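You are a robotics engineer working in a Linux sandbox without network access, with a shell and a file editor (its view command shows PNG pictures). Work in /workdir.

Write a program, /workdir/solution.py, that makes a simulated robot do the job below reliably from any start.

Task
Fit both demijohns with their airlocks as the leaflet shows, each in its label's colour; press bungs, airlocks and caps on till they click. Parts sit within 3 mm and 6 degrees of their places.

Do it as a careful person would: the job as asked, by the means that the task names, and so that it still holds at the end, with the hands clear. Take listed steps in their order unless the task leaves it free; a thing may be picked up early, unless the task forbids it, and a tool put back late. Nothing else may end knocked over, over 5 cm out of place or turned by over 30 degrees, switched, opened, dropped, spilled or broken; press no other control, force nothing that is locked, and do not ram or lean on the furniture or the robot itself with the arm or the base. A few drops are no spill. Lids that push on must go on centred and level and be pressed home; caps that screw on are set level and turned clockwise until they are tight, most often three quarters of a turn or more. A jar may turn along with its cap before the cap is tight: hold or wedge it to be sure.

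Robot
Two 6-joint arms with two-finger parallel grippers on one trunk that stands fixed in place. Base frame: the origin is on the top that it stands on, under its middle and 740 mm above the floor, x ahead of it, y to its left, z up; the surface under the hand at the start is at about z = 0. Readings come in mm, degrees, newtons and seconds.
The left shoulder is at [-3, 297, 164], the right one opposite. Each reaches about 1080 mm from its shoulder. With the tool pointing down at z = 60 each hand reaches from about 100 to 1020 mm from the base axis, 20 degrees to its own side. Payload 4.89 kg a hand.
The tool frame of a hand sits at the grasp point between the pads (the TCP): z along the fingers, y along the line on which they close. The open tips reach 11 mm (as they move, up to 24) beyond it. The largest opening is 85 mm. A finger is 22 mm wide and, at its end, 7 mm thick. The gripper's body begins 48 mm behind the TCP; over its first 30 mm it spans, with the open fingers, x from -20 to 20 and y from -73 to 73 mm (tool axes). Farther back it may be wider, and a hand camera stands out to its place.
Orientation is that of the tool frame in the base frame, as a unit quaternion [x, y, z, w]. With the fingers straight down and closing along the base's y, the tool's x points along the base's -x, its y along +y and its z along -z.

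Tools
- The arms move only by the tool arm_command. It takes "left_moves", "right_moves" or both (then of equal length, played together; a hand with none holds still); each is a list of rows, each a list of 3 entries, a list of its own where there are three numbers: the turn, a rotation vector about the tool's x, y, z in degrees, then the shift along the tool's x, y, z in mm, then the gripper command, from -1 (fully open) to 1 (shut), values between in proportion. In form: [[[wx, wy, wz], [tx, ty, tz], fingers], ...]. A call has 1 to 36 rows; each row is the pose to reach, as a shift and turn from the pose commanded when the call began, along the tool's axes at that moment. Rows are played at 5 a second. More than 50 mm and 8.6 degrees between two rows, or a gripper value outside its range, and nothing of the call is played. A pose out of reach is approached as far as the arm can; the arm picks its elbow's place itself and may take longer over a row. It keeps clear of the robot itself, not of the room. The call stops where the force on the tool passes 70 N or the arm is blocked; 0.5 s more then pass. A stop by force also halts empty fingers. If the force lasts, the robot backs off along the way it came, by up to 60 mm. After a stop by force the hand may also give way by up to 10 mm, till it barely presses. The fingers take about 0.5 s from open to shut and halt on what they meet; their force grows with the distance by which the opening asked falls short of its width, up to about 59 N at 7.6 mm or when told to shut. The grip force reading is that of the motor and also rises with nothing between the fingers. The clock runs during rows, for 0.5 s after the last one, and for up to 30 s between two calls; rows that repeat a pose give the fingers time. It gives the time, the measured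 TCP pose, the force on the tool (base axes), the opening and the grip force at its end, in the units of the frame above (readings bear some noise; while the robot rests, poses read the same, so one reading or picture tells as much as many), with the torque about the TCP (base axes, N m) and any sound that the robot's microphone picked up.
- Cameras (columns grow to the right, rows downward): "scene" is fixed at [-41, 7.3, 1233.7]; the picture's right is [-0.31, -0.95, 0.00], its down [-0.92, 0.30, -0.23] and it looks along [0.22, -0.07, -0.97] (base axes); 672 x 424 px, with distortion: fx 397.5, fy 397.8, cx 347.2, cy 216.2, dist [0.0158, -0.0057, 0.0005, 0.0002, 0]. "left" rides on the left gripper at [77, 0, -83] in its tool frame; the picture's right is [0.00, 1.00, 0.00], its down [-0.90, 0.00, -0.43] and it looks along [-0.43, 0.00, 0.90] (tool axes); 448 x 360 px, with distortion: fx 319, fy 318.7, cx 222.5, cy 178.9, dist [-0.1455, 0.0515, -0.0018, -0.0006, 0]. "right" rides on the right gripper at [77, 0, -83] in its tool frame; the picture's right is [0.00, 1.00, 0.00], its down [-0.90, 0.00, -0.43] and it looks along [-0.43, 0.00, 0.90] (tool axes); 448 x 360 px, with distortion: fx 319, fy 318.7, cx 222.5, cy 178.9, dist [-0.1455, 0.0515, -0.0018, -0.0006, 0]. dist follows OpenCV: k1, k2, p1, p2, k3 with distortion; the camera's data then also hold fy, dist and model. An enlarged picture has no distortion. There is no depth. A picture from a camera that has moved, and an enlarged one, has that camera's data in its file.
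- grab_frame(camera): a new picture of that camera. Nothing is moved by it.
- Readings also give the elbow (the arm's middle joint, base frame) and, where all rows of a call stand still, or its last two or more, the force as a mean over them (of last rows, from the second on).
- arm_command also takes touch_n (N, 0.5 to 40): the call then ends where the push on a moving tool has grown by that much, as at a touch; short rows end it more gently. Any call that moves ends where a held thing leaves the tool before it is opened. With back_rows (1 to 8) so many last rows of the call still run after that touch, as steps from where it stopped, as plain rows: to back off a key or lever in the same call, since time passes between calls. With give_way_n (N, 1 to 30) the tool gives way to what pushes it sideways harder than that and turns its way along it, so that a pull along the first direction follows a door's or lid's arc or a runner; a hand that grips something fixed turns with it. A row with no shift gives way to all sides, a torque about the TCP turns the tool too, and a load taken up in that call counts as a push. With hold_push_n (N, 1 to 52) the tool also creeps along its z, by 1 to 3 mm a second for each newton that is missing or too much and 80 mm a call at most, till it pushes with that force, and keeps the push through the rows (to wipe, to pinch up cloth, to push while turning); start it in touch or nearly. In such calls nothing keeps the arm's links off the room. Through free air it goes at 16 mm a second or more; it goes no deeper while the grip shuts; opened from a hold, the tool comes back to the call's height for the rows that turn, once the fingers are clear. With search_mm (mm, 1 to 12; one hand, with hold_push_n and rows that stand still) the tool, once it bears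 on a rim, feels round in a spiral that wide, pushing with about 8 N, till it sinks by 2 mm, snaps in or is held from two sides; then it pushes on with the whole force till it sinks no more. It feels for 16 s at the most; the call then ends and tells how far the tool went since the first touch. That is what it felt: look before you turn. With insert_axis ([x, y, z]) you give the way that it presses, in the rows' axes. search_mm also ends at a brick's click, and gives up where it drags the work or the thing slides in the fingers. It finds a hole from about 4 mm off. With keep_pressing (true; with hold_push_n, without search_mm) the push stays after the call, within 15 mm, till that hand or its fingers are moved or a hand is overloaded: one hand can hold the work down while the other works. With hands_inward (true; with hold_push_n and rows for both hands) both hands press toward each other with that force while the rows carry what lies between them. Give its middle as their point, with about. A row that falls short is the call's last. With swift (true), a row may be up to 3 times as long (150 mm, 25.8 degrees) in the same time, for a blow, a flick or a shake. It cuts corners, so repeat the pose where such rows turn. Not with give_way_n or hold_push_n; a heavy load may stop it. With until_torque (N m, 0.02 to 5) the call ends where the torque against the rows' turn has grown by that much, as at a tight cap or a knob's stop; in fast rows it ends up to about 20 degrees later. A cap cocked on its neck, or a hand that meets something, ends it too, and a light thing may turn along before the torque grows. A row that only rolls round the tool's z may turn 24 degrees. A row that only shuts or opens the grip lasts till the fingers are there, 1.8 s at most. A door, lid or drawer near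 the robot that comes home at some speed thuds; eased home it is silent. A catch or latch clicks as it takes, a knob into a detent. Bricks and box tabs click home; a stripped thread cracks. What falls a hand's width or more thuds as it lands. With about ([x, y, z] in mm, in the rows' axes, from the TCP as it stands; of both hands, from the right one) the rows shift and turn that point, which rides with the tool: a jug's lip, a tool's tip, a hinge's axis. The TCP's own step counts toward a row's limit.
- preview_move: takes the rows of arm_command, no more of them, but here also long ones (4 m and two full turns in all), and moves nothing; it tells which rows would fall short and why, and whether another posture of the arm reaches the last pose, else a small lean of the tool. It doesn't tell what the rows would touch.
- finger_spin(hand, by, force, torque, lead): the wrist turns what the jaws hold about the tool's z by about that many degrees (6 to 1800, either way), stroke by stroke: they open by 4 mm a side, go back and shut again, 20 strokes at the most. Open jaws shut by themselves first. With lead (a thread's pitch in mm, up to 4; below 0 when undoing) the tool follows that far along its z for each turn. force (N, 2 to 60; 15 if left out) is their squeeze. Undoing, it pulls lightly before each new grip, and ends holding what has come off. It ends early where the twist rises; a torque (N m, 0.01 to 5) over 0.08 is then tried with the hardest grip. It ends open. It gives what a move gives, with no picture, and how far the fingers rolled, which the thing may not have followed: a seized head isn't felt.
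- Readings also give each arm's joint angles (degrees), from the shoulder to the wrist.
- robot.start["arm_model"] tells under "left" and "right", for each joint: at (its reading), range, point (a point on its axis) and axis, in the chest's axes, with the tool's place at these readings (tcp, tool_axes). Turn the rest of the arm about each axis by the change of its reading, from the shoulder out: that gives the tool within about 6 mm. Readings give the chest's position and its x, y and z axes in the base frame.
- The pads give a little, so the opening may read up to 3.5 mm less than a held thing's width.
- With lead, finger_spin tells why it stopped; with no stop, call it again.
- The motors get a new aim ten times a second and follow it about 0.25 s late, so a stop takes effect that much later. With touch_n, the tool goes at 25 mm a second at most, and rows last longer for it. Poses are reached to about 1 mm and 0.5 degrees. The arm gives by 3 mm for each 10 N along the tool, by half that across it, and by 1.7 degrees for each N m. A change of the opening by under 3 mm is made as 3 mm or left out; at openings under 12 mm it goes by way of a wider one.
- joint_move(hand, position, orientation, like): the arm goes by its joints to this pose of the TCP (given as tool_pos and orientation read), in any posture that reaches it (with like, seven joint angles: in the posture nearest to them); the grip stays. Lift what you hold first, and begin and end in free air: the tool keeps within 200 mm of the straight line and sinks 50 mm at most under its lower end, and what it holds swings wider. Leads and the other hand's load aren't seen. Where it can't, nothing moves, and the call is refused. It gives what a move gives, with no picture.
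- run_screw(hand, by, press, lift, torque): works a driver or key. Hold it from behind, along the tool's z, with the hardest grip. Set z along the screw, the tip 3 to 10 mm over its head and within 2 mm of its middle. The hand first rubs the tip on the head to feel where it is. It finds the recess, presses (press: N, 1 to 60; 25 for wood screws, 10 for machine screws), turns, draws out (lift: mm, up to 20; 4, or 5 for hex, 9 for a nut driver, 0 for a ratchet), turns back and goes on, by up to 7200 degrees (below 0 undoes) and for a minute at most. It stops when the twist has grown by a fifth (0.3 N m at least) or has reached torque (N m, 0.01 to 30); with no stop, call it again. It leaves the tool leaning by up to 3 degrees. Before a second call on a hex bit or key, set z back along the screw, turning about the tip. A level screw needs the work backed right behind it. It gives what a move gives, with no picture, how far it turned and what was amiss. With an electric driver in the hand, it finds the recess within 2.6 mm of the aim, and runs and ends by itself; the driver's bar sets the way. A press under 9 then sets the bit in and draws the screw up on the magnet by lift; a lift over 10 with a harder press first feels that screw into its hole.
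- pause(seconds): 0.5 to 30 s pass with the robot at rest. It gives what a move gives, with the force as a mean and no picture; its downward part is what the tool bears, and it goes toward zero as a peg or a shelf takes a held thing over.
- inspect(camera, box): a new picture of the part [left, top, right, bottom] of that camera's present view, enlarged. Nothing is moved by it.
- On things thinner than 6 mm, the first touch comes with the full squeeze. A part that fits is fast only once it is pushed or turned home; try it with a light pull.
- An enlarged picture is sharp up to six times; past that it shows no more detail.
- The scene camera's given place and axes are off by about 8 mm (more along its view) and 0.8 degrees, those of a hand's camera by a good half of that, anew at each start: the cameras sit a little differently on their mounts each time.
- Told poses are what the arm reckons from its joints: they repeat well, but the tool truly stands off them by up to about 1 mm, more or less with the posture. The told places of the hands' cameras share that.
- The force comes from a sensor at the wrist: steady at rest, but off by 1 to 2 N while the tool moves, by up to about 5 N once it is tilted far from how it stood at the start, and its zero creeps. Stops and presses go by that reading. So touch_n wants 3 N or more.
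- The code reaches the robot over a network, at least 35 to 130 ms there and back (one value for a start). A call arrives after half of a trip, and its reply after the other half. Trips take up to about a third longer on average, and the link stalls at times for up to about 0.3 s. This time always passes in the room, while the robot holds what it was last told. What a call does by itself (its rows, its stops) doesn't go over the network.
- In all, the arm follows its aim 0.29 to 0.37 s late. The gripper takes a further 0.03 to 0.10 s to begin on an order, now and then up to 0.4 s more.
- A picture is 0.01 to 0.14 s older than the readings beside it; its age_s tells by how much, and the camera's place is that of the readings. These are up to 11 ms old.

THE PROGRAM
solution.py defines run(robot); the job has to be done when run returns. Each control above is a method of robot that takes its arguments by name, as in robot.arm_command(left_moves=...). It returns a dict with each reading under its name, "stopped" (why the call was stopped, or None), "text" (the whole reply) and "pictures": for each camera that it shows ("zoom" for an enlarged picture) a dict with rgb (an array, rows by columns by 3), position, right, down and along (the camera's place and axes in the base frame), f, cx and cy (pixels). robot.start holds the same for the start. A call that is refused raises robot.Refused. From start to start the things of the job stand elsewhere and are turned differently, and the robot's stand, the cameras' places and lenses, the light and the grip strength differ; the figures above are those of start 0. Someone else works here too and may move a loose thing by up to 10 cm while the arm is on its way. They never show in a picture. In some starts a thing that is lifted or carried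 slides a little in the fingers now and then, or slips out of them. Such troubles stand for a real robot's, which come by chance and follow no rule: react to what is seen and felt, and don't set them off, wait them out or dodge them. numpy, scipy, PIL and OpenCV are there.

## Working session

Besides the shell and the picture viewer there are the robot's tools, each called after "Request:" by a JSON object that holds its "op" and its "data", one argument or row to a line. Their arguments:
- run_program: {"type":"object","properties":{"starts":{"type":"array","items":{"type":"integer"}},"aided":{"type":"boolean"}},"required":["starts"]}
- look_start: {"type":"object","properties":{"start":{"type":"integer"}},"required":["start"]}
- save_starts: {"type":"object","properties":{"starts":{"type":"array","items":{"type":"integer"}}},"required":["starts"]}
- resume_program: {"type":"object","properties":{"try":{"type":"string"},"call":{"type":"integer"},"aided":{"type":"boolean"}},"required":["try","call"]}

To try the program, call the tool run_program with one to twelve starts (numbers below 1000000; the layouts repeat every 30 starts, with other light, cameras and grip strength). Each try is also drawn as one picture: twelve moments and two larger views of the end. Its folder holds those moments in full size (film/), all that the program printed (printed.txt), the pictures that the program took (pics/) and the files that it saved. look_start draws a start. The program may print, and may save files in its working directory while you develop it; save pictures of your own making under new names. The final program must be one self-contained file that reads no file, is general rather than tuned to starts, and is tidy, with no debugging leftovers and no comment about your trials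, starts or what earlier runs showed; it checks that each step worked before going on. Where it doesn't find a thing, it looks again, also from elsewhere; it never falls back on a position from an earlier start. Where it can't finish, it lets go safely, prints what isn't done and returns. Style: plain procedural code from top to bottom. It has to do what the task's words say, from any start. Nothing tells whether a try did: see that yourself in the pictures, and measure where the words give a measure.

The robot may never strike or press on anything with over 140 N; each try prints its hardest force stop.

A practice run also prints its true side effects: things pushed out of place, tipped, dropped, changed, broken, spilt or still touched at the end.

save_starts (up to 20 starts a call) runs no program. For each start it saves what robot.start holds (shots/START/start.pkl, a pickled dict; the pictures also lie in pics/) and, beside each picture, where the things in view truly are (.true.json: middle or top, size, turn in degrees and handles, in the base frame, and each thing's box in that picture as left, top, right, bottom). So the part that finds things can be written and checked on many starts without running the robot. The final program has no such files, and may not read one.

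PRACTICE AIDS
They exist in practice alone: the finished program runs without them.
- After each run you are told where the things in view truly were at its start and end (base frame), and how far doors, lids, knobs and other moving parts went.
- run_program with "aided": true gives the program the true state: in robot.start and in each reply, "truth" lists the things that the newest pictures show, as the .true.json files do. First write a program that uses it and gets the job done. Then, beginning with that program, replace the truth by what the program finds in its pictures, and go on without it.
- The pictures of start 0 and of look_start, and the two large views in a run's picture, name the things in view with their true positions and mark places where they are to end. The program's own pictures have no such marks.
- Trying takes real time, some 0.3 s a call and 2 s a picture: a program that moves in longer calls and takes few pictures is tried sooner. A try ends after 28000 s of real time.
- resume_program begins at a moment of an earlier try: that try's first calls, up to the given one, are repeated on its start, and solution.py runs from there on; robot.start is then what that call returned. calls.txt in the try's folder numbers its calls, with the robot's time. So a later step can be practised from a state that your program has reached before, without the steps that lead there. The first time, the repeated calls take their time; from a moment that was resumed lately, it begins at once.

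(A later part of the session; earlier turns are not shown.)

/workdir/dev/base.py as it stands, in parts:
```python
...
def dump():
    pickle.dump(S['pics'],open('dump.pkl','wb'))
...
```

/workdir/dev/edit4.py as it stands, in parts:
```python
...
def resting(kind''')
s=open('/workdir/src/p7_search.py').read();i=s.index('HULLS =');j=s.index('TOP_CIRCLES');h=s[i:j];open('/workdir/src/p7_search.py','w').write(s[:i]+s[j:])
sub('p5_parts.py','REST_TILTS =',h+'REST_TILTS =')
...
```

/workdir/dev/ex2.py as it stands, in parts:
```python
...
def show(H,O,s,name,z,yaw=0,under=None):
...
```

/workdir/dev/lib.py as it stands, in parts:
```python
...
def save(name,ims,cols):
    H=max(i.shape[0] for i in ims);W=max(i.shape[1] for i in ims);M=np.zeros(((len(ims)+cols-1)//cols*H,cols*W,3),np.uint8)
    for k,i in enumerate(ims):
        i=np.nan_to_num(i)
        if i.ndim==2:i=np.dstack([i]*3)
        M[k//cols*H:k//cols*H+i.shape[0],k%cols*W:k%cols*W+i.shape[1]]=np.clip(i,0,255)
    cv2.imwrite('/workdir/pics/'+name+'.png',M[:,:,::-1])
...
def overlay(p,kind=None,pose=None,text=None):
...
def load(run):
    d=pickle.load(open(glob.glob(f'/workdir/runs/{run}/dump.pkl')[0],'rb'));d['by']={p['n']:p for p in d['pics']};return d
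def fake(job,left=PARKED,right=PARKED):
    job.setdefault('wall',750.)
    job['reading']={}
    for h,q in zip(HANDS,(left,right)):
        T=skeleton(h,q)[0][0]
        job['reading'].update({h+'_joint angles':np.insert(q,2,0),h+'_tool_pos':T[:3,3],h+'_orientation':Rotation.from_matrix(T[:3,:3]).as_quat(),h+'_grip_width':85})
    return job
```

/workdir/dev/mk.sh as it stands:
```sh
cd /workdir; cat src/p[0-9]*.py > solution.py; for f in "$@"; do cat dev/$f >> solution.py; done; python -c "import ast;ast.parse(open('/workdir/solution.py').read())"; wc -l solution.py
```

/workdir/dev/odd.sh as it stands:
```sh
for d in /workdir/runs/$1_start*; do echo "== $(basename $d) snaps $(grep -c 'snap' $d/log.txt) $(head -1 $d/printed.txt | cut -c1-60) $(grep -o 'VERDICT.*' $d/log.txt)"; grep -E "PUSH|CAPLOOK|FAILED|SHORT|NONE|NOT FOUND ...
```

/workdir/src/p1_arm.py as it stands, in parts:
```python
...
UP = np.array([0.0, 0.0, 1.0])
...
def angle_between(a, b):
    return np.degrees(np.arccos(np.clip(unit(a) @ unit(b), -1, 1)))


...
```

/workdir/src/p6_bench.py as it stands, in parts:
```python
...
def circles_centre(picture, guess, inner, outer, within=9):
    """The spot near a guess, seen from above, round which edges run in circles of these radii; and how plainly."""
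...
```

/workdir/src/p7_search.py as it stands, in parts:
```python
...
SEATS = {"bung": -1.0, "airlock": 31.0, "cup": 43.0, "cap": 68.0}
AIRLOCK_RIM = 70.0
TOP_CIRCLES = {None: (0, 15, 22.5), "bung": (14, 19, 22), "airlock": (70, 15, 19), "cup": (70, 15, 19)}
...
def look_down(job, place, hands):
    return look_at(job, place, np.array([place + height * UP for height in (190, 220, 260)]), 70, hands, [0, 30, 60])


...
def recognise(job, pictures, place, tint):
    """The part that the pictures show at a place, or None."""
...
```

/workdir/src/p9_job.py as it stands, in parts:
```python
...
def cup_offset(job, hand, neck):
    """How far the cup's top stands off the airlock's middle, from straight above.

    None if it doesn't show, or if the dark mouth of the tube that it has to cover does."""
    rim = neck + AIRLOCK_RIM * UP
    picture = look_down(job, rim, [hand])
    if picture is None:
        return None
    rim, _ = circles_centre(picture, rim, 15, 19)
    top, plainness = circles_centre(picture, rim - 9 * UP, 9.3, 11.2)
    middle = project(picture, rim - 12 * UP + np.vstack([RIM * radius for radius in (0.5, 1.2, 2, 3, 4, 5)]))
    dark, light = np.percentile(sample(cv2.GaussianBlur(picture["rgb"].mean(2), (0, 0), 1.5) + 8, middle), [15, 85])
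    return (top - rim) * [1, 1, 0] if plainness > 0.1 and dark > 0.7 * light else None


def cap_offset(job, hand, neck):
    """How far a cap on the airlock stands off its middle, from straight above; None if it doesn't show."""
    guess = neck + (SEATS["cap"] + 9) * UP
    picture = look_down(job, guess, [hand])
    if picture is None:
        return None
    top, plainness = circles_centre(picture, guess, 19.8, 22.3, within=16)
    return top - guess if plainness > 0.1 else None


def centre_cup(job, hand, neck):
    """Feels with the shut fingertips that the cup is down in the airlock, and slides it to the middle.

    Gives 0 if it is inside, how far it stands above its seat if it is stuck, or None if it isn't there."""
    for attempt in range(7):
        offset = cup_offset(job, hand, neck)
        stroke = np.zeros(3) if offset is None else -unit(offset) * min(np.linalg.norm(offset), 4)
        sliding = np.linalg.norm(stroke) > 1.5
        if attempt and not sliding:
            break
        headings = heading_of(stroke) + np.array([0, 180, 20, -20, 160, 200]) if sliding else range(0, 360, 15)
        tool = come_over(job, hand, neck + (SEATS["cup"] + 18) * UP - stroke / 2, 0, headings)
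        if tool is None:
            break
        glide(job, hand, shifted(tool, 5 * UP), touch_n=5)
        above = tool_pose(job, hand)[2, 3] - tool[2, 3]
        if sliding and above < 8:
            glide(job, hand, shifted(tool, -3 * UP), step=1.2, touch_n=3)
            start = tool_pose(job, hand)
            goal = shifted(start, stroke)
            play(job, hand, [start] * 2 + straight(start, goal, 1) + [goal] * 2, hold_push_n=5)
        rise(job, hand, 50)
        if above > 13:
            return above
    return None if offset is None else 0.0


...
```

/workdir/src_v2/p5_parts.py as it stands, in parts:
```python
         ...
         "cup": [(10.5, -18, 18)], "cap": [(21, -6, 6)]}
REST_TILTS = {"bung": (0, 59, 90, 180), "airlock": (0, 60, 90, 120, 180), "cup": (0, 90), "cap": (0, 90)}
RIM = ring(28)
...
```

```bash
cd /workdir; cat > dev/x13.py <<'E'
exec(open('/workdir/dev/lib.py').read())
ims=[]
for run,ns in (('96',(296,383)),('103',(405,492)),('104',(414,)),('105',(345,435)),('106',(350,359)),('104',(166,168,174))):
    d=load('038_start'+run)
    for n in ns:
        p=d['by'][n]; ims.append(cv2.resize(overlay(p,text=f'{run} {n}'),None,fx=.62,fy=.62))
        print(run,n,[(t['name'][:9],t['centre'],t['tilt']) for t in p['truth'] if 'cap' in t['name'] and t['centre'][2]>100])
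save('a',ims,6)
E
python dev/x13.py;  f() { sed -n "/$2/,/fit === /p" runs/038_start$1/log.txt | sed -E 's/ +/ /g; s/\[ /[/g; s/ cpu [0-9.]+//; s/; the commanded.*\[/ [/' | grep -v "still_there True" | cut -c1-130 | head -$3; }; f 96 "cap_offset.*#296" 9; f 104 "SEARCH \[-0.2 -1.4" 22; f 106 "cap_offset.*#350" 12
```

```text
96 296 []
96 383 [('red airlo', [320.0, 15.0, 266.0], 0)]
103 405 []
103 492 [('red airlo', [320.0, 115.0, 266.0], 0), ('green air', [320.0, -55.0, 267.0], 0)]
104 414 []
105 345 []
105 435 [('red airlo', [270.0, 65.0, 266.0], 0)]
106 350 []
106 359 []
104 166 []
104 168 []
104 174 []
[714.0] cap_offset CAPLOOK None #296
[714.0] look_at NONE [320.7 14.7 20. ] #296
[714.0] look_at NONE [320.7 14.7 20. ] #296
[764.0] note_loose_things spots 59 #318
[775.3] recognise red cap [733.8 -258.7 6. ] tilt 0 hd 0 m [95. 95.] err [0.8 0.3 0. ] Ttilt 180 #322
[775.3] find_mouth [733.8 -258.7 6. ] tilt 180 hd 0 err [0.8 0.3 0. ] Ttilt 180 votes [-0.25, -0.2] #322
[775.3] choose_plan right w42 cost 26.2 direct False grip [7.5 0. 20. ] pitch 135.0 open 62 lean 45 park -35.0 #322
[796.9] set_fingers GRIP 35 w 40.9 gf 42.1 #327
[796.9] has_slid ok gain 0.00 [6.2 0. 21.6] pitch 135.1 w 40.9 tilt 180 err [1.1 -0.4 0. ] Ttilt 180 #328
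[432.0] SEARCH [-0.2 -1.4 -1.2] it sank and bears again, or is held fro
[433.9] has_slid ok gain 0.00 [-8. 0. 28.3] pitch -0.5 w 42.8 tilt 1 err [1.2 -4.7 -11. ] Ttilt 118 #184
[435.8] has_slid ok gain 0.00 [-8. 0. 28.3] pitch -0.5 w 42.8 tilt 0 err [0.6 -4.7 -11.4] Ttilt 119 #186
[442.4] lower above 9.8 w 42.8 F [1.5, -0.1, 0.9] #189
[453.2] SEARCH [0. 0.7 -1.7] it sank and bears again, or is held fro
[455.2] has_slid ok gain 0.00 [-8. 0. 28.3] pitch -0.5 w 42.4 tilt 1 err [-0.1 -3.8 -12.1] Ttilt 111 #192
[456.8] has_slid ok gain 0.00 [-8. 0. 28.3] pitch -0.5 w 42.4 tilt 0 err [-0.6 -4.1 -11.7] Ttilt 111 #194
[463.7] lower above 7.4 w 42.4 F [0.3, 0.3, 0.5] #197
[471.3] lower above 20.1 w 14.0 F [0.0, -0.2, 1.8] #201
[477.3] lower above 20.5 w 14.0 F [0.7, -0.2, 0.7] #204
[479.0] press_home 20.51956854720035 #205
[479.0] choose_plan right w42 cost 2.5 direct True grip [0. 0. 26.] pitch 0.0 open 62 lean 0 park -35.0 #205
[488.6] set_fingers GRIP 32 w 33.5 gf 9.8 #210
[488.6] has_slid ok gain 1.00 [0.2 -0. 28.6] pitch -0.4 w 33.5 tilt 1 err [0.4 -4.5 4.6] Ttilt 88 #211
[490.0] !! call 212 stopped in row 4 (right hand): the held thing left the tool []
[490.0] follow SHORT [-1.1 -1. -87.7] [1.3, 0.2, -0.3] #212
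[492.1] pick_up NONE #213
[496.5] lower above 21.4 w 14.0 F [0.4, -0.8, 1.8] #215
[502.4] lower above 21.5 w 14.0 F [-0.1, -0.8, 1.5] #218
[504.1] press_home 21.51956854720035 #219
[504.1] choose_plan right w42 cost 2.5 direct True grip [0. 0. 26.] pitch 0.0 open 62 lean 0 park -35.0 #219
[513.6] set_fingers GRIP 32 w 32.4 gf 1.2 #224
[827.3] cap_offset CAPLOOK [3.2 -1. 0. ] #350
[827.3] choose_plan right w42 cost 0.9 direct True grip [0. 0. 18.5] pitch 0.0 open 62 lean 0 park -35.0 #350
[838.8] set_fingers GRIP 35 w 35.2 gf 1.1 #355
[842.9] pick_up NONE #357
[845.0] circles_centre [223.7 -106.1 275. ] d [2.8 -0.8 0. ] plain 0.11 r19.8 #359
[845.0] cap_offset CAPLOOK [2.8 -0.8 0. ] #359
[852.3] lower above -3.6 w 20.4 F [-0.1, 1.1, 1.0] #362
[854.0] press_home None #363
[854.0] look_at NONE [224.1 -106.3 20. ] #363
[854.0] look_at NONE [224.1 -106.3 20. ] #363
[903.4] note_loose_things spots 34 #385
[915.4] recognise NONE at [547.3 722.4 18. ] green (2 pics) #390
```

View /workdir/pics/a.png

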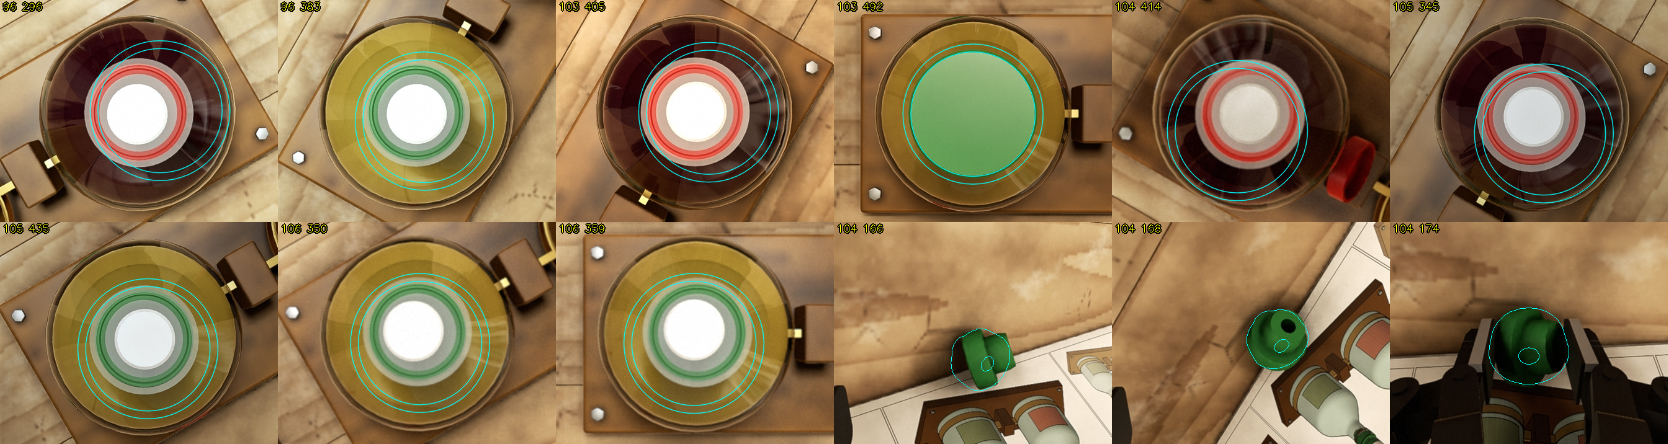

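```bash
cd /workdir; python - <<'E'
def sub(f,a,b):
    s=open(f).read(); assert s.count(a)==1,(s.count(a),a); open(f,'w').write(s.replace(a,b))
sub('src/p9_job.py','''    """How far a cap on the airlock stands off its middle, from straight above; None if it doesn't show."""
    guess = neck + (SEATS["cap"] + 9) * UP
    picture = look_down(job, guess, [hand])
    if picture is None:
        return None
    top, plainness = circles_centre(picture, guess, 19.8, 22.3, within=16)
    return top - guess if plainness > 0.1 else None
''','''    """How far a cap on the airlock stands off its middle, from straight above; None if the cup shows instead."""
    top = neck + (SEATS["cap"] + 9) * UP
    picture = look_down(job, top, [hand])
    if picture is None or circles_centre(picture, neck + CUP_TOP * UP, 9.3, 11.2)[1] > 0.1:
        return None
    return circles_centre(picture, top, 19.8, 22.3, within=16)[0] - top
''')
sub('src/p7_search.py','AIRLOCK_RIM = 70.0','AIRLOCK_RIM, CUP_TOP = 70.0, 61.0')
sub('src/p9_job.py','circles_centre(picture, rim - 9 * UP, 9.3, 11.2)','circles_centre(picture, rim + (CUP_TOP - AIRLOCK_RIM) * UP, 9.3, 11.2)')
sub('src/p9_job.py','neck + (SEATS["cup"] + 18) * UP - stroke / 2','neck + CUP_TOP * UP - stroke / 2')
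sub('src/p5_parts.py','"bung": (0, 59, 90, 180), "airlock": (0, 60','"bung": (0, 59, 90, 120, 180), "airlock": (0, 60')
E
cat > dev/x14.py <<'E'
exec(open('/workdir/dev/lib.py').read())
part=int(sys.argv[1])
if part==0:
  for run,ns in (('96',(296,383)),('103',(405,492)),('104',(414,)),('105',(345,435)),('106',(350,359))):
    d=load('038_start'+run)
    for n in ns:
        p=d['by'][n]; neck=min(d['job']['necks'].values(),key=lambda k:np.linalg.norm((k-p['circles'][0][0])[:2]))
        print(run,n,round(float(circles_centre(p,neck+CUP_TOP*UP,9.3,11.2)[1]),2),end='; ')
  print()
cnt=0
for f in sorted(glob.glob('/workdir/runs/03[045678]_start*/dump.pkl')+glob.glob('/workdir/runs/02[78]_start*/dump.pkl'))[part::2]:
    name=f.split('/')[-2]; d=load(name); job=fake(dict(d['job'])); job['glass']=job['tall'][:10]; job['fitted']={'red':[],'green':[]}
    for p in d['pics']:
        if 'rec' in p and p['rec']['found'] is not None and p['rec']['found']['kind'] in ('bung','cap'):
            ps=[d['by'][n] for n in p['rec']['ns']]
            job['parts']=p['rec']['parts']; job['low']=p['rec']['low']
            old=p['rec']['found']
            if old['kind']=='cap' and p['n']<75: continue
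            r=recognise(job,ps,p['rec']['place'],p['rec']['tint']); cnt+=1
            ts=[t for q in ps for t in q['truth'] if np.linalg.norm(np.array(t['centre'])-old['pose'][:3,3])<25]
            tilt=lambda r: round(angle_between(r['pose'][:3,2],UP))
            if r is None or r['kind']!=old['kind'] or np.linalg.norm(r['pose'][:3,3]-old['pose'][:3,3])>2 or (r['kind']=='bung' and abs(tilt(r)-tilt(old))>8):
                print(name,p['n'],'old',old['kind'],old['pose'][:3,3],tilt(old),'new',r and (r['kind'],r['pose'][:3,3],tilt(r)),[(t['name'],t['centre'],t['tilt']) for t in ts[:1]])
            for q in ps:
                for k in ('tints','edges','unhidden'): q.pop(k,None)
print(cnt)
E
(python dev/x14.py 0 & python dev/x14.py 1; wait) | sed -E 's/ +/ /g; s/array//g'
```

```text
96 296 0.51; 96 383 0.53; 103 405 0.59; 103 492 0.02; 104 414 0.69; 105 345 0.73; 105 435 0.74; 106 350 0.74; 106 359 0.7; 
138
028_start23 75 old cap [387.51 462.91 15.08] 23 new ('bung', ([386.08, 466.24, 17.49]), 59) [('red bung', [385.0, 465.0, 18.0], 61)]
028_start23 109 old cap [383.54 459.36 19.9 ] 25 new ('bung', ([385.68, 464.63, 17.49]), 59) [('red bung', [385.0, 465.0, 18.0], 61)]
028_start23 117 old cap [383.78 459.63 19.7 ] 23 new ('bung', ([385.59, 464.92, 17.49]), 59) [('red bung', [385.0, 465.0, 18.0], 61)]
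028_start23 148 old cap [383.39 460.1 18.68] 22 new ('bung', ([385.64, 464.65, 17.49]), 59) [('red bung', [385.0, 465.0, 18.0], 61)]
028_start23 156 old bung [384.02 457.85 15.1 ] 0 new ('bung', ([385.63, 464.56, 17.49]), 59) [('red bung', [385.0, 465.0, 18.0], 61)]
038_start104 166 old bung [460.45 322.96 15.1 ] 0 new ('bung', ([457.67, 328.62, 25.19]), 120) [('green bung', [456.0, 328.0, 26.0], 120)]
157
```

```bash
cd /workdir; sh dev/mk.sh tail.py
```

```text
2006 solution.py
```

Request:
{"op": "run_program", "data": {
  "starts": [108,109,110,111,112,113,115,118,119,120,174],
  "aided": true
}}

```text
start 108: the program ran to its end; ended at 586 s after 253 calls; force stops 0; side effects: none; picture: runs/039_start108/film.png
truly, at the start (base frame, mm): bubble cup middle [332.0, 425.0, 18.0], turned -29.0 degrees; bubble cup middle [429.0, 345.0, 18.0], turned 40.0 degrees; red bung middle [93.0, -53.0, 15.0], turned 126.0 degrees; red airlock middle [214.0, 14.0, 18.0], turned 119.0 degrees; red airlock cap middle [436.0, -359.0, 6.0], turned 123.0 degrees; green bung middle [422.0, 190.0, 15.0], turned -100.0 degrees; green airlock middle [182.0, -338.0, 18.0], turned 60.0 degrees; green airlock cap middle [511.0, -472.0, 6.0], turned -153.0 degrees; airlock leaflet middle [578.0, 307.0, 133.0], turned -89.0 degrees; airlock block middle [310.0, -330.0, 14.0], turned -90.0 degrees
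truly, at the end (base frame, mm): bubble cup middle [320.0, -154.0, 241.0], turned -105.0 degrees; red bung middle [320.0, 15.0, 197.0], turned 78.0 degrees; red airlock middle [320.0, 15.0, 229.0], turned -126.0 degrees; green bung middle [320.0, -155.0, 197.0], turned -118.0 degrees; green airlock middle [320.0, -155.0, 229.0], turned -173.0 degrees; green airlock cap middle [320.0, -155.0, 266.0], turned -110.0 degrees; airlock leaflet middle [578.0, 307.0, 133.0], turned -89.0 degrees
Both demijohns are fitted.
calls 252 pics 72 cpu 42 clock 586.1 MB 544

start 109: the program ran to its end; ended at 616 s after 251 calls; force stops 0; side effects: none; picture: runs/039_start109/film.png
truly, at the start (base frame, mm): bubble cup middle [180.0, 334.0, 18.0], turned 162.0 degrees; bubble cup middle [398.0, 401.0, 18.0], turned -148.0 degrees; red bung middle [214.0, 176.0, 15.0], turned -164.0 degrees; red airlock middle [223.0, -138.0, 18.0], turned -157.0 degrees; red airlock cap middle [317.0, -367.0, 6.0], turned 109.0 degrees; green bung middle [311.0, 415.0, 15.0], turned 123.0 degrees; green airlock middle [197.0, -290.0, 18.0], turned 179.0 degrees; green airlock cap middle [479.0, -213.0, 6.0], turned 118.0 degrees; airlock leaflet middle [581.0, 366.0, 133.0], turned -90.0 degrees; bung block middle [310.0, 290.0, 10.0], turned -90.0 degrees
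truly, at the end (base frame, mm): bubble cup middle [320.0, 115.0, 241.0], turned -16.0 degrees; bubble cup middle [320.0, -55.0, 241.0], turned 149.0 degrees; red bung middle [320.0, 115.0, 197.0], turned -161.0 degrees; red airlock middle [320.0, 115.0, 229.0], turned -107.0 degrees; red airlock cap middle [320.0, 115.0, 266.0], turned -172.0 degrees; green bung middle [320.0, -55.0, 197.0], turned 96.0 degrees; green airlock middle [320.0, -55.0, 229.0], turned -60.0 degrees; green airlock cap middle [320.0, -55.0, 266.0], turned 160.0 degrees; airlock leaflet middle [581.0, 366.0, 133.0], turned -90.0 degrees
Both demijohns are fitted.
calls 250 pics 70 cpu 41 clock 616.0 MB 514

start 110: the program ran to its end; ended at 605 s after 255 calls; force stops 0; side effects: none; picture: runs/039_start110/film.png
truly, at the start (base frame, mm): bubble cup middle [416.0, 240.0, 18.0], turned -1.0 degrees; red bung middle [139.0, 228.0, 15.0], turned 154.0 degrees; red airlock middle [91.0, -261.0, 18.0], turned 83.0 degrees; red airlock cap middle [366.0, 110.0, 6.0], turned 126.0 degrees; green airlock middle [278.0, -357.0, 18.0], turned -35.0 degrees; green airlock cap middle [461.0, -52.0, 6.0], turned -58.0 degrees; airlock leaflet middle [573.0, 410.0, 133.0], turned -85.0 degrees
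truly, at the end (base frame, mm): bubble cup middle [270.0, -5.0, 241.0], turned -111.0 degrees; bubble cup middle [270.0, 165.0, 241.0], turned -33.0 degrees; red bung middle [270.0, 165.0, 197.0], turned 140.0 degrees; red airlock middle [270.0, 165.0, 229.0], turned -118.0 degrees; red airlock cap middle [270.0, 165.0, 266.0], turned 106.0 degrees; green bung middle [270.0, -5.0, 197.0], turned 142.0 degrees; green airlock middle [270.0, -5.0, 229.0], turned -124.0 degrees; green airlock cap middle [270.0, -5.0, 266.0], turned -46.0 degrees; airlock leaflet middle [573.0, 410.0, 133.0], turned -85.0 degrees
Both demijohns are fitted.
calls 254 pics 72 cpu 43 clock 604.7 MB 592

start 111: the program ran to its end; ended at 627 s after 259 calls; force stops 0; side effects: none; picture: runs/039_start111/film.png
truly, at the start (base frame, mm): bubble cup middle [109.0, 263.0, 18.0], turned 122.0 degrees; bubble cup middle [243.0, 496.0, 18.0], turned 1.0 degrees; red bung middle [377.0, 315.0, 15.0], turned -34.0 degrees; red airlock middle [446.0, 76.0, 18.0], turned 110.0 degrees; red airlock cap middle [443.0, -19.0, 6.0], turned 94.0 degrees; green bung middle [349.0, 464.0, 15.0], turned -37.0 degrees; green airlock middle [204.0, -334.0, 18.0], turned -120.0 degrees; airlock leaflet middle [604.0, 416.0, 133.0], turned -81.0 degrees
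truly, at the end (base frame, mm): bubble cup middle [270.0, 165.0, 241.0], turned 75.0 degrees; bubble cup middle [270.0, -5.0, 241.0], turned 14.0 degrees; red bung middle [270.0, 165.0, 197.0], turned -37.0 degrees; red airlock middle [270.0, 165.0, 229.0], turned 12.0 degrees; red airlock cap middle [270.0, 165.0, 266.0], turned 107.0 degrees; green bung middle [270.0, -5.0, 197.0], turned -119.0 degrees; green airlock middle [270.0, -5.0, 229.0], turned -30.0 degrees; green airlock cap middle [270.0, -5.0, 266.0], turned 161.0 degrees; airlock leaflet middle [604.0, 416.0, 133.0], turned -81.0 degrees
Both demijohns are fitted.
calls 258 pics 74 cpu 47 clock 626.7 MB 573

start 112: the program ran to its end; ended at 616 s after 256 calls; force stops 1, the hardest at 70 N; side effects: none; picture: runs/039_start112/film.png
truly, at the start (base frame, mm): bubble cup middle [191.0, -6.0, 18.0], turned -34.0 degrees; red bung middle [444.0, 135.0, 15.0], turned -52.0 degrees; red airlock middle [505.0, -280.0, 18.0], turned -53.0 degrees; red airlock cap middle [295.0, -494.0, 6.0], turned -67.0 degrees; green bung middle [192.0, 64.0, 15.0], turned 39.0 degrees; green airlock middle [442.0, -197.0, 39.0], turned -34.0 degrees; green airlock cap middle [223.0, -113.0, 6.0], turned -5.0 degrees; airlock block middle [310.0, -330.0, 14.0], turned -90.0 degrees; airlock leaflet middle [629.0, 292.0, 133.0], turned -84.0 degrees
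truly, at the end (base frame, mm): bubble cup middle [320.0, 16.0, 241.0], turned -11.0 degrees; bubble cup middle [318.0, -154.0, 241.0], turned -20.0 degrees; red bung middle [320.0, 15.0, 197.0], turned -59.0 degrees; red airlock middle [320.0, 15.0, 229.0], turned -140.0 degrees; green bung middle [320.0, -155.0, 197.0], turned 2.0 degrees; green airlock middle [320.0, -155.0, 229.0], turned -32.0 degrees; green airlock cap middle [320.0, -155.0, 266.0], turned 3.0 degrees
Both demijohns are fitted.
calls 255 pics 72 cpu 45 clock 615.6 MB 469

start 113: the program ran to its end; ended at 726 s after 302 calls; force stops 0; side effects: none; picture: runs/039_start113/film.png
truly, at the start (base frame, mm): bubble cup middle [359.0, 209.0, 18.0], turned -41.0 degrees; bubble cup middle [363.0, 156.0, 18.0], turned 30.0 degrees; red bung middle [366.0, 399.0, 15.0], turned -121.0 degrees; red airlock middle [331.0, -339.0, 18.0], turned 119.0 degrees; red airlock cap middle [1.0, -193.0, 6.0], turned -18.0 degrees; green bung middle [50.0, 199.0, 15.0], turned -64.0 degrees; green airlock middle [138.0, 29.0, 18.0], turned 58.0 degrees; green airlock cap middle [233.0, -376.0, 6.0], turned -107.0 degrees; airlock leaflet middle [516.0, 352.0, 133.0], turned -91.0 degrees; bung block middle [260.0, 290.0, 10.0], turned -90.0 degrees
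truly, at the end (base frame, mm): bubble cup middle [271.0, -51.0, 241.0], turned -80.0 degrees; bubble cup middle [270.0, 116.0, 241.0], turned 37.0 degrees; red bung middle [270.0, 115.0, 197.0], turned 179.0 degrees; red airlock middle [270.0, 115.0, 229.0], turned -118.0 degrees; red airlock cap middle [270.0, 115.0, 266.0], turned -155.0 degrees; green bung middle [270.0, -55.0, 197.0], turned -30.0 degrees; green airlock middle [270.0, -55.0, 229.0], turned 123.0 degrees; green airlock cap middle [270.0, -55.0, 266.0], turned 112.0 degrees; airlock leaflet middle [516.0, 352.0, 133.0], turned -91.0 degrees
Both demijohns are fitted.
calls 301 pics 80 cpu 48 clock 726.4 MB 902

start 115: the program ran to its end; ended at 590 s after 253 calls; force stops 0; side effects: none; picture: runs/039_start115/film.png
truly, at the start (base frame, mm): bubble cup middle [467.0, 140.0, 18.0], turned -95.0 degrees; bubble cup middle [434.0, 322.0, 18.0], turned -8.0 degrees; red bung middle [173.0, 181.0, 15.0], turned -160.0 degrees; red airlock middle [518.0, -55.0, 18.0], turned -100.0 degrees; red airlock cap middle [141.0, -185.0, 6.0], turned 136.0 degrees; green bung middle [175.0, 264.0, 15.0], turned -59.0 degrees; green airlock middle [424.0, -122.0, 18.0], turned -90.0 degrees; green airlock cap middle [460.0, -276.0, 6.0], turned -48.0 degrees; airlock leaflet middle [673.0, 317.0, 133.0], turned -88.0 degrees; bung block middle [310.0, 290.0, 10.0], turned -90.0 degrees
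truly, at the end (base frame, mm): bubble cup middle [321.0, 116.0, 241.0], turned -77.0 degrees; bubble cup middle [320.0, -55.0, 241.0], turned -22.0 degrees; red bung middle [320.0, 115.0, 197.0], turned -152.0 degrees; red airlock middle [320.0, 115.0, 229.0], turned -71.0 degrees; red airlock cap middle [320.0, 115.0, 266.0], turned 21.0 degrees; green bung middle [320.0, -55.0, 197.0], turned 112.0 degrees; green airlock middle [320.0, -55.0, 229.0], turned 14.0 degrees; green airlock cap middle [320.0, -55.0, 266.0], turned -11.0 degrees
Both demijohns are fitted.
calls 252 pics 72 cpu 42 clock 589.6 MB 461

start 118: the program ran to its end; ended at 631 s after 271 calls; force stops 0; side effects: none; picture: runs/039_start118/film.png
truly, at the start (base frame, mm): bubble cup middle [320.0, 223.0, 18.0], turned 114.0 degrees; bubble cup middle [486.0, 362.0, 18.0], turned 102.0 degrees; red bung middle [286.0, 409.0, 15.0], turned 135.0 degrees; red airlock middle [444.0, 22.0, 18.0], turned -103.0 degrees; red airlock cap middle [168.0, -311.0, 6.0], turned 161.0 degrees; green bung middle [421.0, 265.0, 15.0], turned -98.0 degrees; green airlock cap middle [379.0, -334.0, 6.0], turned -79.0 degrees; airlock leaflet middle [653.0, 311.0, 133.0], turned -79.0 degrees; airlock block middle [310.0, -230.0, 14.0], turned -90.0 degrees
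truly, at the end (base frame, mm): bubble cup middle [320.0, 116.0, 241.0], turned 128.0 degrees; bubble cup middle [320.0, -55.0, 241.0], turned 44.0 degrees; red bung middle [320.0, 115.0, 197.0], turned 171.0 degrees; red airlock middle [320.0, 115.0, 229.0], turned -118.0 degrees; red airlock cap middle [320.0, 115.0, 266.0], turned -5.0 degrees; green bung middle [320.0, -55.0, 197.0], turned -140.0 degrees; green airlock middle [320.0, -55.0, 229.0], turned 158.0 degrees; green airlock cap middle [320.0, -55.0, 266.0], turned -38.0 degrees
Both demijohns are fitted.
calls 270 pics 77 cpu 46 clock 630.8 MB 698

start 119: the program ran to its end; ended at 597 s after 247 calls; force stops 0; side effects: none; picture: runs/039_start119/film.png
truly, at the start (base frame, mm): bubble cup middle [459.0, 43.0, 18.0], turned 69.0 degrees; red bung middle [325.0, 372.0, 15.0], turned 23.0 degrees; red airlock middle [63.0, -192.0, 18.0], turned 102.0 degrees; red airlock cap middle [87.0, -88.0, 6.0], turned -80.0 degrees; green bung middle [115.0, 39.0, 15.0], turned -2.0 degrees; green airlock middle [465.0, -357.0, 18.0], turned 180.0 degrees; green airlock cap middle [392.0, -454.0, 6.0], turned -43.0 degrees; airlock block middle [260.0, -280.0, 14.0], turned -90.0 degrees
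truly, at the end (base frame, mm): bubble cup middle [270.0, 64.0, 241.0], turned 63.0 degrees; bubble cup middle [270.0, -105.0, 241.0], turned -136.0 degrees; red bung middle [270.0, 65.0, 197.0], turned 12.0 degrees; red airlock middle [270.0, 65.0, 229.0], turned -131.0 degrees; red airlock cap middle [270.0, 65.0, 266.0], turned -111.0 degrees; green bung middle [270.0, -105.0, 197.0], turned -29.0 degrees; green airlock middle [270.0, -105.0, 229.0], turned 23.0 degrees; green airlock cap middle [270.0, -105.0, 266.0], turned 50.0 degrees
Both demijohns are fitted.
calls 246 pics 72 cpu 42 clock 596.5 MB 689

start 120: the program ran to its end; ended at 573 s after 246 calls; force stops 0; side effects: none; picture: runs/039_start120/film.png
truly, at the start (base frame, mm): bubble cup middle [166.0, 84.0, 18.0], turned 65.0 degrees; bubble cup middle [158.0, 203.0, 18.0], turned -47.0 degrees; red bung middle [100.0, 147.0, 15.0], turned -97.0 degrees; red airlock middle [294.0, -396.0, 18.0], turned 118.0 degrees; red airlock cap middle [425.0, -277.0, 6.0], turned -5.0 degrees; green bung middle [281.0, 457.0, 15.0], turned 180.0 degrees; green airlock middle [218.0, -431.0, 18.0], turned 13.0 degrees; green airlock cap middle [452.0, -361.0, 6.0], turned -17.0 degrees; airlock leaflet middle [620.0, 298.0, 133.0], turned -92.0 degrees
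truly, at the end (base frame, mm): bubble cup middle [320.0, 115.0, 241.0], turned 98.0 degrees; bubble cup middle [320.0, -55.0, 241.0], turned 42.0 degrees; red bung middle [320.0, 115.0, 197.0], turned -69.0 degrees; red airlock middle [320.0, 115.0, 229.0], turned -134.0 degrees; red airlock cap middle [320.0, 115.0, 266.0], turned 13.0 degrees; green bung middle [320.0, -55.0, 197.0], turned -54.0 degrees; green airlock middle [320.0, -55.0, 229.0], turned -137.0 degrees; green airlock cap middle [320.0, -55.0, 266.0], turned 35.0 degrees
Both demijohns are fitted.
calls 245 pics 70 cpu 41 clock 572.7 MB 544

start 174: the program ran to its end; ended at 596 s after 264 calls; force stops 0; side effects: none; picture: runs/039_start174/film.png
truly, at the start (base frame, mm): bubble cup middle [308.0, 449.0, 18.0], turned 38.0 degrees; red bung middle [474.0, 302.0, 15.0], turned 163.0 degrees; red airlock middle [165.0, -307.0, 18.0], turned -20.0 degrees; red airlock cap middle [404.0, -428.0, 6.0], turned -18.0 degrees; green bung middle [233.0, 395.0, 15.0], turned 92.0 degrees; green airlock middle [285.0, -171.0, 18.0], turned 175.0 degrees; green airlock cap middle [138.0, -13.0, 6.0], turned 144.0 degrees; airlock block middle [310.0, -230.0, 14.0], turned -90.0 degrees
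truly, at the end (base frame, mm): bubble cup middle [320.0, 116.0, 241.0], turned -66.0 degrees; bubble cup middle [320.0, -55.0, 241.0], turned -47.0 degrees; red bung middle [320.0, 115.0, 197.0], turned 166.0 degrees; red airlock middle [320.0, 115.0, 229.0], turned -124.0 degrees; red airlock cap middle [320.0, 115.0, 266.0], turned 56.0 degrees; green bung middle [320.0, -55.0, 197.0], turned 138.0 degrees; green airlock middle [320.0, -55.0, 229.0], turned -158.0 degrees; green airlock cap middle [320.0, -55.0, 266.0], turned 117.0 degrees; airlock leaflet middle [643.0, 404.0, 133.0], turned -86.0 degrees
Both demijohns are fitted.
calls 263 pics 76 cpu 53 clock 595.5 MB 608
```

```bash
cd /workdir; sh dev/odd.sh 039 130 5 | cut -c1-150; g() { sed -E 's/ +/ /g; s/\[ /[/g; s/ cpu [0-9.]+//; s/; the commanded.*\[/ [/' | cut -c1-150; }; echo; sed -n "/fit > green cup/,/fit === green cap/p" runs/039_start113/log.txt | grep -E "cup_offset|lower|===|!!|SEARCH" | g; echo; grep -B4 -A4 "force on" runs/039_start112/log.txt | g
```

```text
== 039_start108 snaps 6 Both demijohns are fitted. VERDICT ['red cup OFF 169.0 tilt 0', 'red cap unseen']
[290.7] has_slid SLID gain 1.00 [27.4 0. 23.9] pitch -67.6 w 35.1 tilt 8 err [-0.7 -0.2 0.1] Ttilt 6 #122
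== 039_start109 snaps 6 Both demijohns are fitted. VERDICT all within
== 039_start110 snaps 6 Both demijohns are fitted. VERDICT all within
== 039_start111 snaps 6 Both demijohns are fitted. VERDICT all within
[118.8] recognise NONE at [142.4 36.7 28. ] white (2 pics) #47
[159.0] recognise NONE at [146. 13.3 28. ] white (2 pics) #59
== 039_start112 snaps 6 Both demijohns are fitted. VERDICT all within
[494.9] !! call 200  5 (left hand): the force on the tool passed its limit at 70 N (the readings are from after the []
== 039_start113 snaps 6 Both demijohns are fitted. VERDICT ['green cup OFF 4.1 tilt 0']
== 039_start115 snaps 6 Both demijohns are fitted. VERDICT all within
== 039_start118 snaps 6 Both demijohns are fitted. VERDICT all within
[167.0] still_there False [286.6 409.5 15.1] tilt 0 hd 0 m -1.00/1714 err [-57.4 -22.5 -2.9] Ttilt 61 #66
== 039_start119 snaps 6 Both demijohns are fitted. VERDICT all within
== 039_start120 snaps 6 Both demijohns are fitted. VERDICT all within
== 039_start174 snaps 6 Both demijohns are fitted. VERDICT all within
[73.5] recognise NONE at [137.9 -24.4 28. ] white (2 pics) #31
[284.9] has_slid SLID gain 1.00 [5.9 0. 37.3] pitch -21.8 w 36.0 tilt 82 err [0.5 -0. -0.1] Ttilt 81 #123
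[316.6] plan_push PUSH right park -35.0 at [350.6 -177.1 31.7] z [-0.2 0.2 -0.9] stroke [-152. 0. 0.] #138
[341.9] push_clear PUSHED [133.7 -172.7 19. ] #142

[540.5] lower above 0.3 w 20.7 F [0.6, -0.7, 0.4] #216
[546.1] cup_offset [0.9 4.5 -0. ] err [1.2 3.1 0. ] Ttilt 0 #220
[556.2] cup_offset [0.9 4.3 -0. ] err [1.2 2.9 0. ] Ttilt 0 #225
[566.9] cup_offset [1. 4.4 -0. ] err [1.3 3. 0. ] Ttilt 0 #230
[577.6] cup_offset [0.9 4.5 -0. ] err [1.2 3.1 0. ] Ttilt 0 #235
[587.6] cup_offset [1. 4.5 -0. ] err [1.3 3.1 0. ] Ttilt 0 #240
[597.7] cup_offset [1. 4.4 -0. ] err [1.3 3. 0. ] Ttilt 0 #245
[607.8] cup_offset [0.9 4.4 -0. ] err [1.2 3. 0. ] Ttilt 0 #250
[615.3] fit === green cup True #253
[649.9] lower above 7.1 w 40.8 F [1.4, -1.4, 0.2] #267
[652.8] SEARCH [-0.6 -1.9 -5.9] it sank and bears again, or is held fro
[663.0] lower above 0.5 w 20.1 F [0.8, -0.5, 0.4] #273
[666.9] !! call 275 ['heard: snap']
[668.6] fit === red cap True #276
[706.4] lower above 5.1 w 41.7 F [2.6, -1.3, -0.9] #292
[717.0] lower above 0.5 w 20.4 F [0.5, -0.8, 0.4] #297
[720.9] !! call 299 ['heard: snap']
[722.6] fit === green cap True #300

[476.5] lower above -0.2 w 20.5 F [0.2, 0.3, 1.2] #192
[485.2] circles_centre [319.8 -153.8 268. ] d [-0.6 0.3 0. ] plain 0.38 r15 #196
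[485.2] circles_centre [318.5 -151.4 259. ] d [-1.3 2.4 0. ] plain 0.81 r9.3 #196
[485.2] cup_offset [-1.3 2.4 -0. ] err [0.1 1.3 0. ] Ttilt 0 #196
[494.9] !! call 200 stopped in row 5 (left hand): the force on the tool passed its limit at 70 N (the readings are from after the []
[499.4] circles_centre [319.7 -153.8 268. ] d [-0.7 0.3 0. ] plain 0.33 r15 #203
[499.4] circles_centre [316.8 -151.7 259. ] d [-2.9 2.1 0. ] plain 0.67 r9.3 #203
[499.4] cup_offset [-2.9 2.1 -0. ] err [0.5 1. 0. ] Ttilt 0 #203
[514.9] circles_centre [320.7 -154.4 268. ] d [0.3 -0.3 0. ] plain 0.50 r15 #210
```

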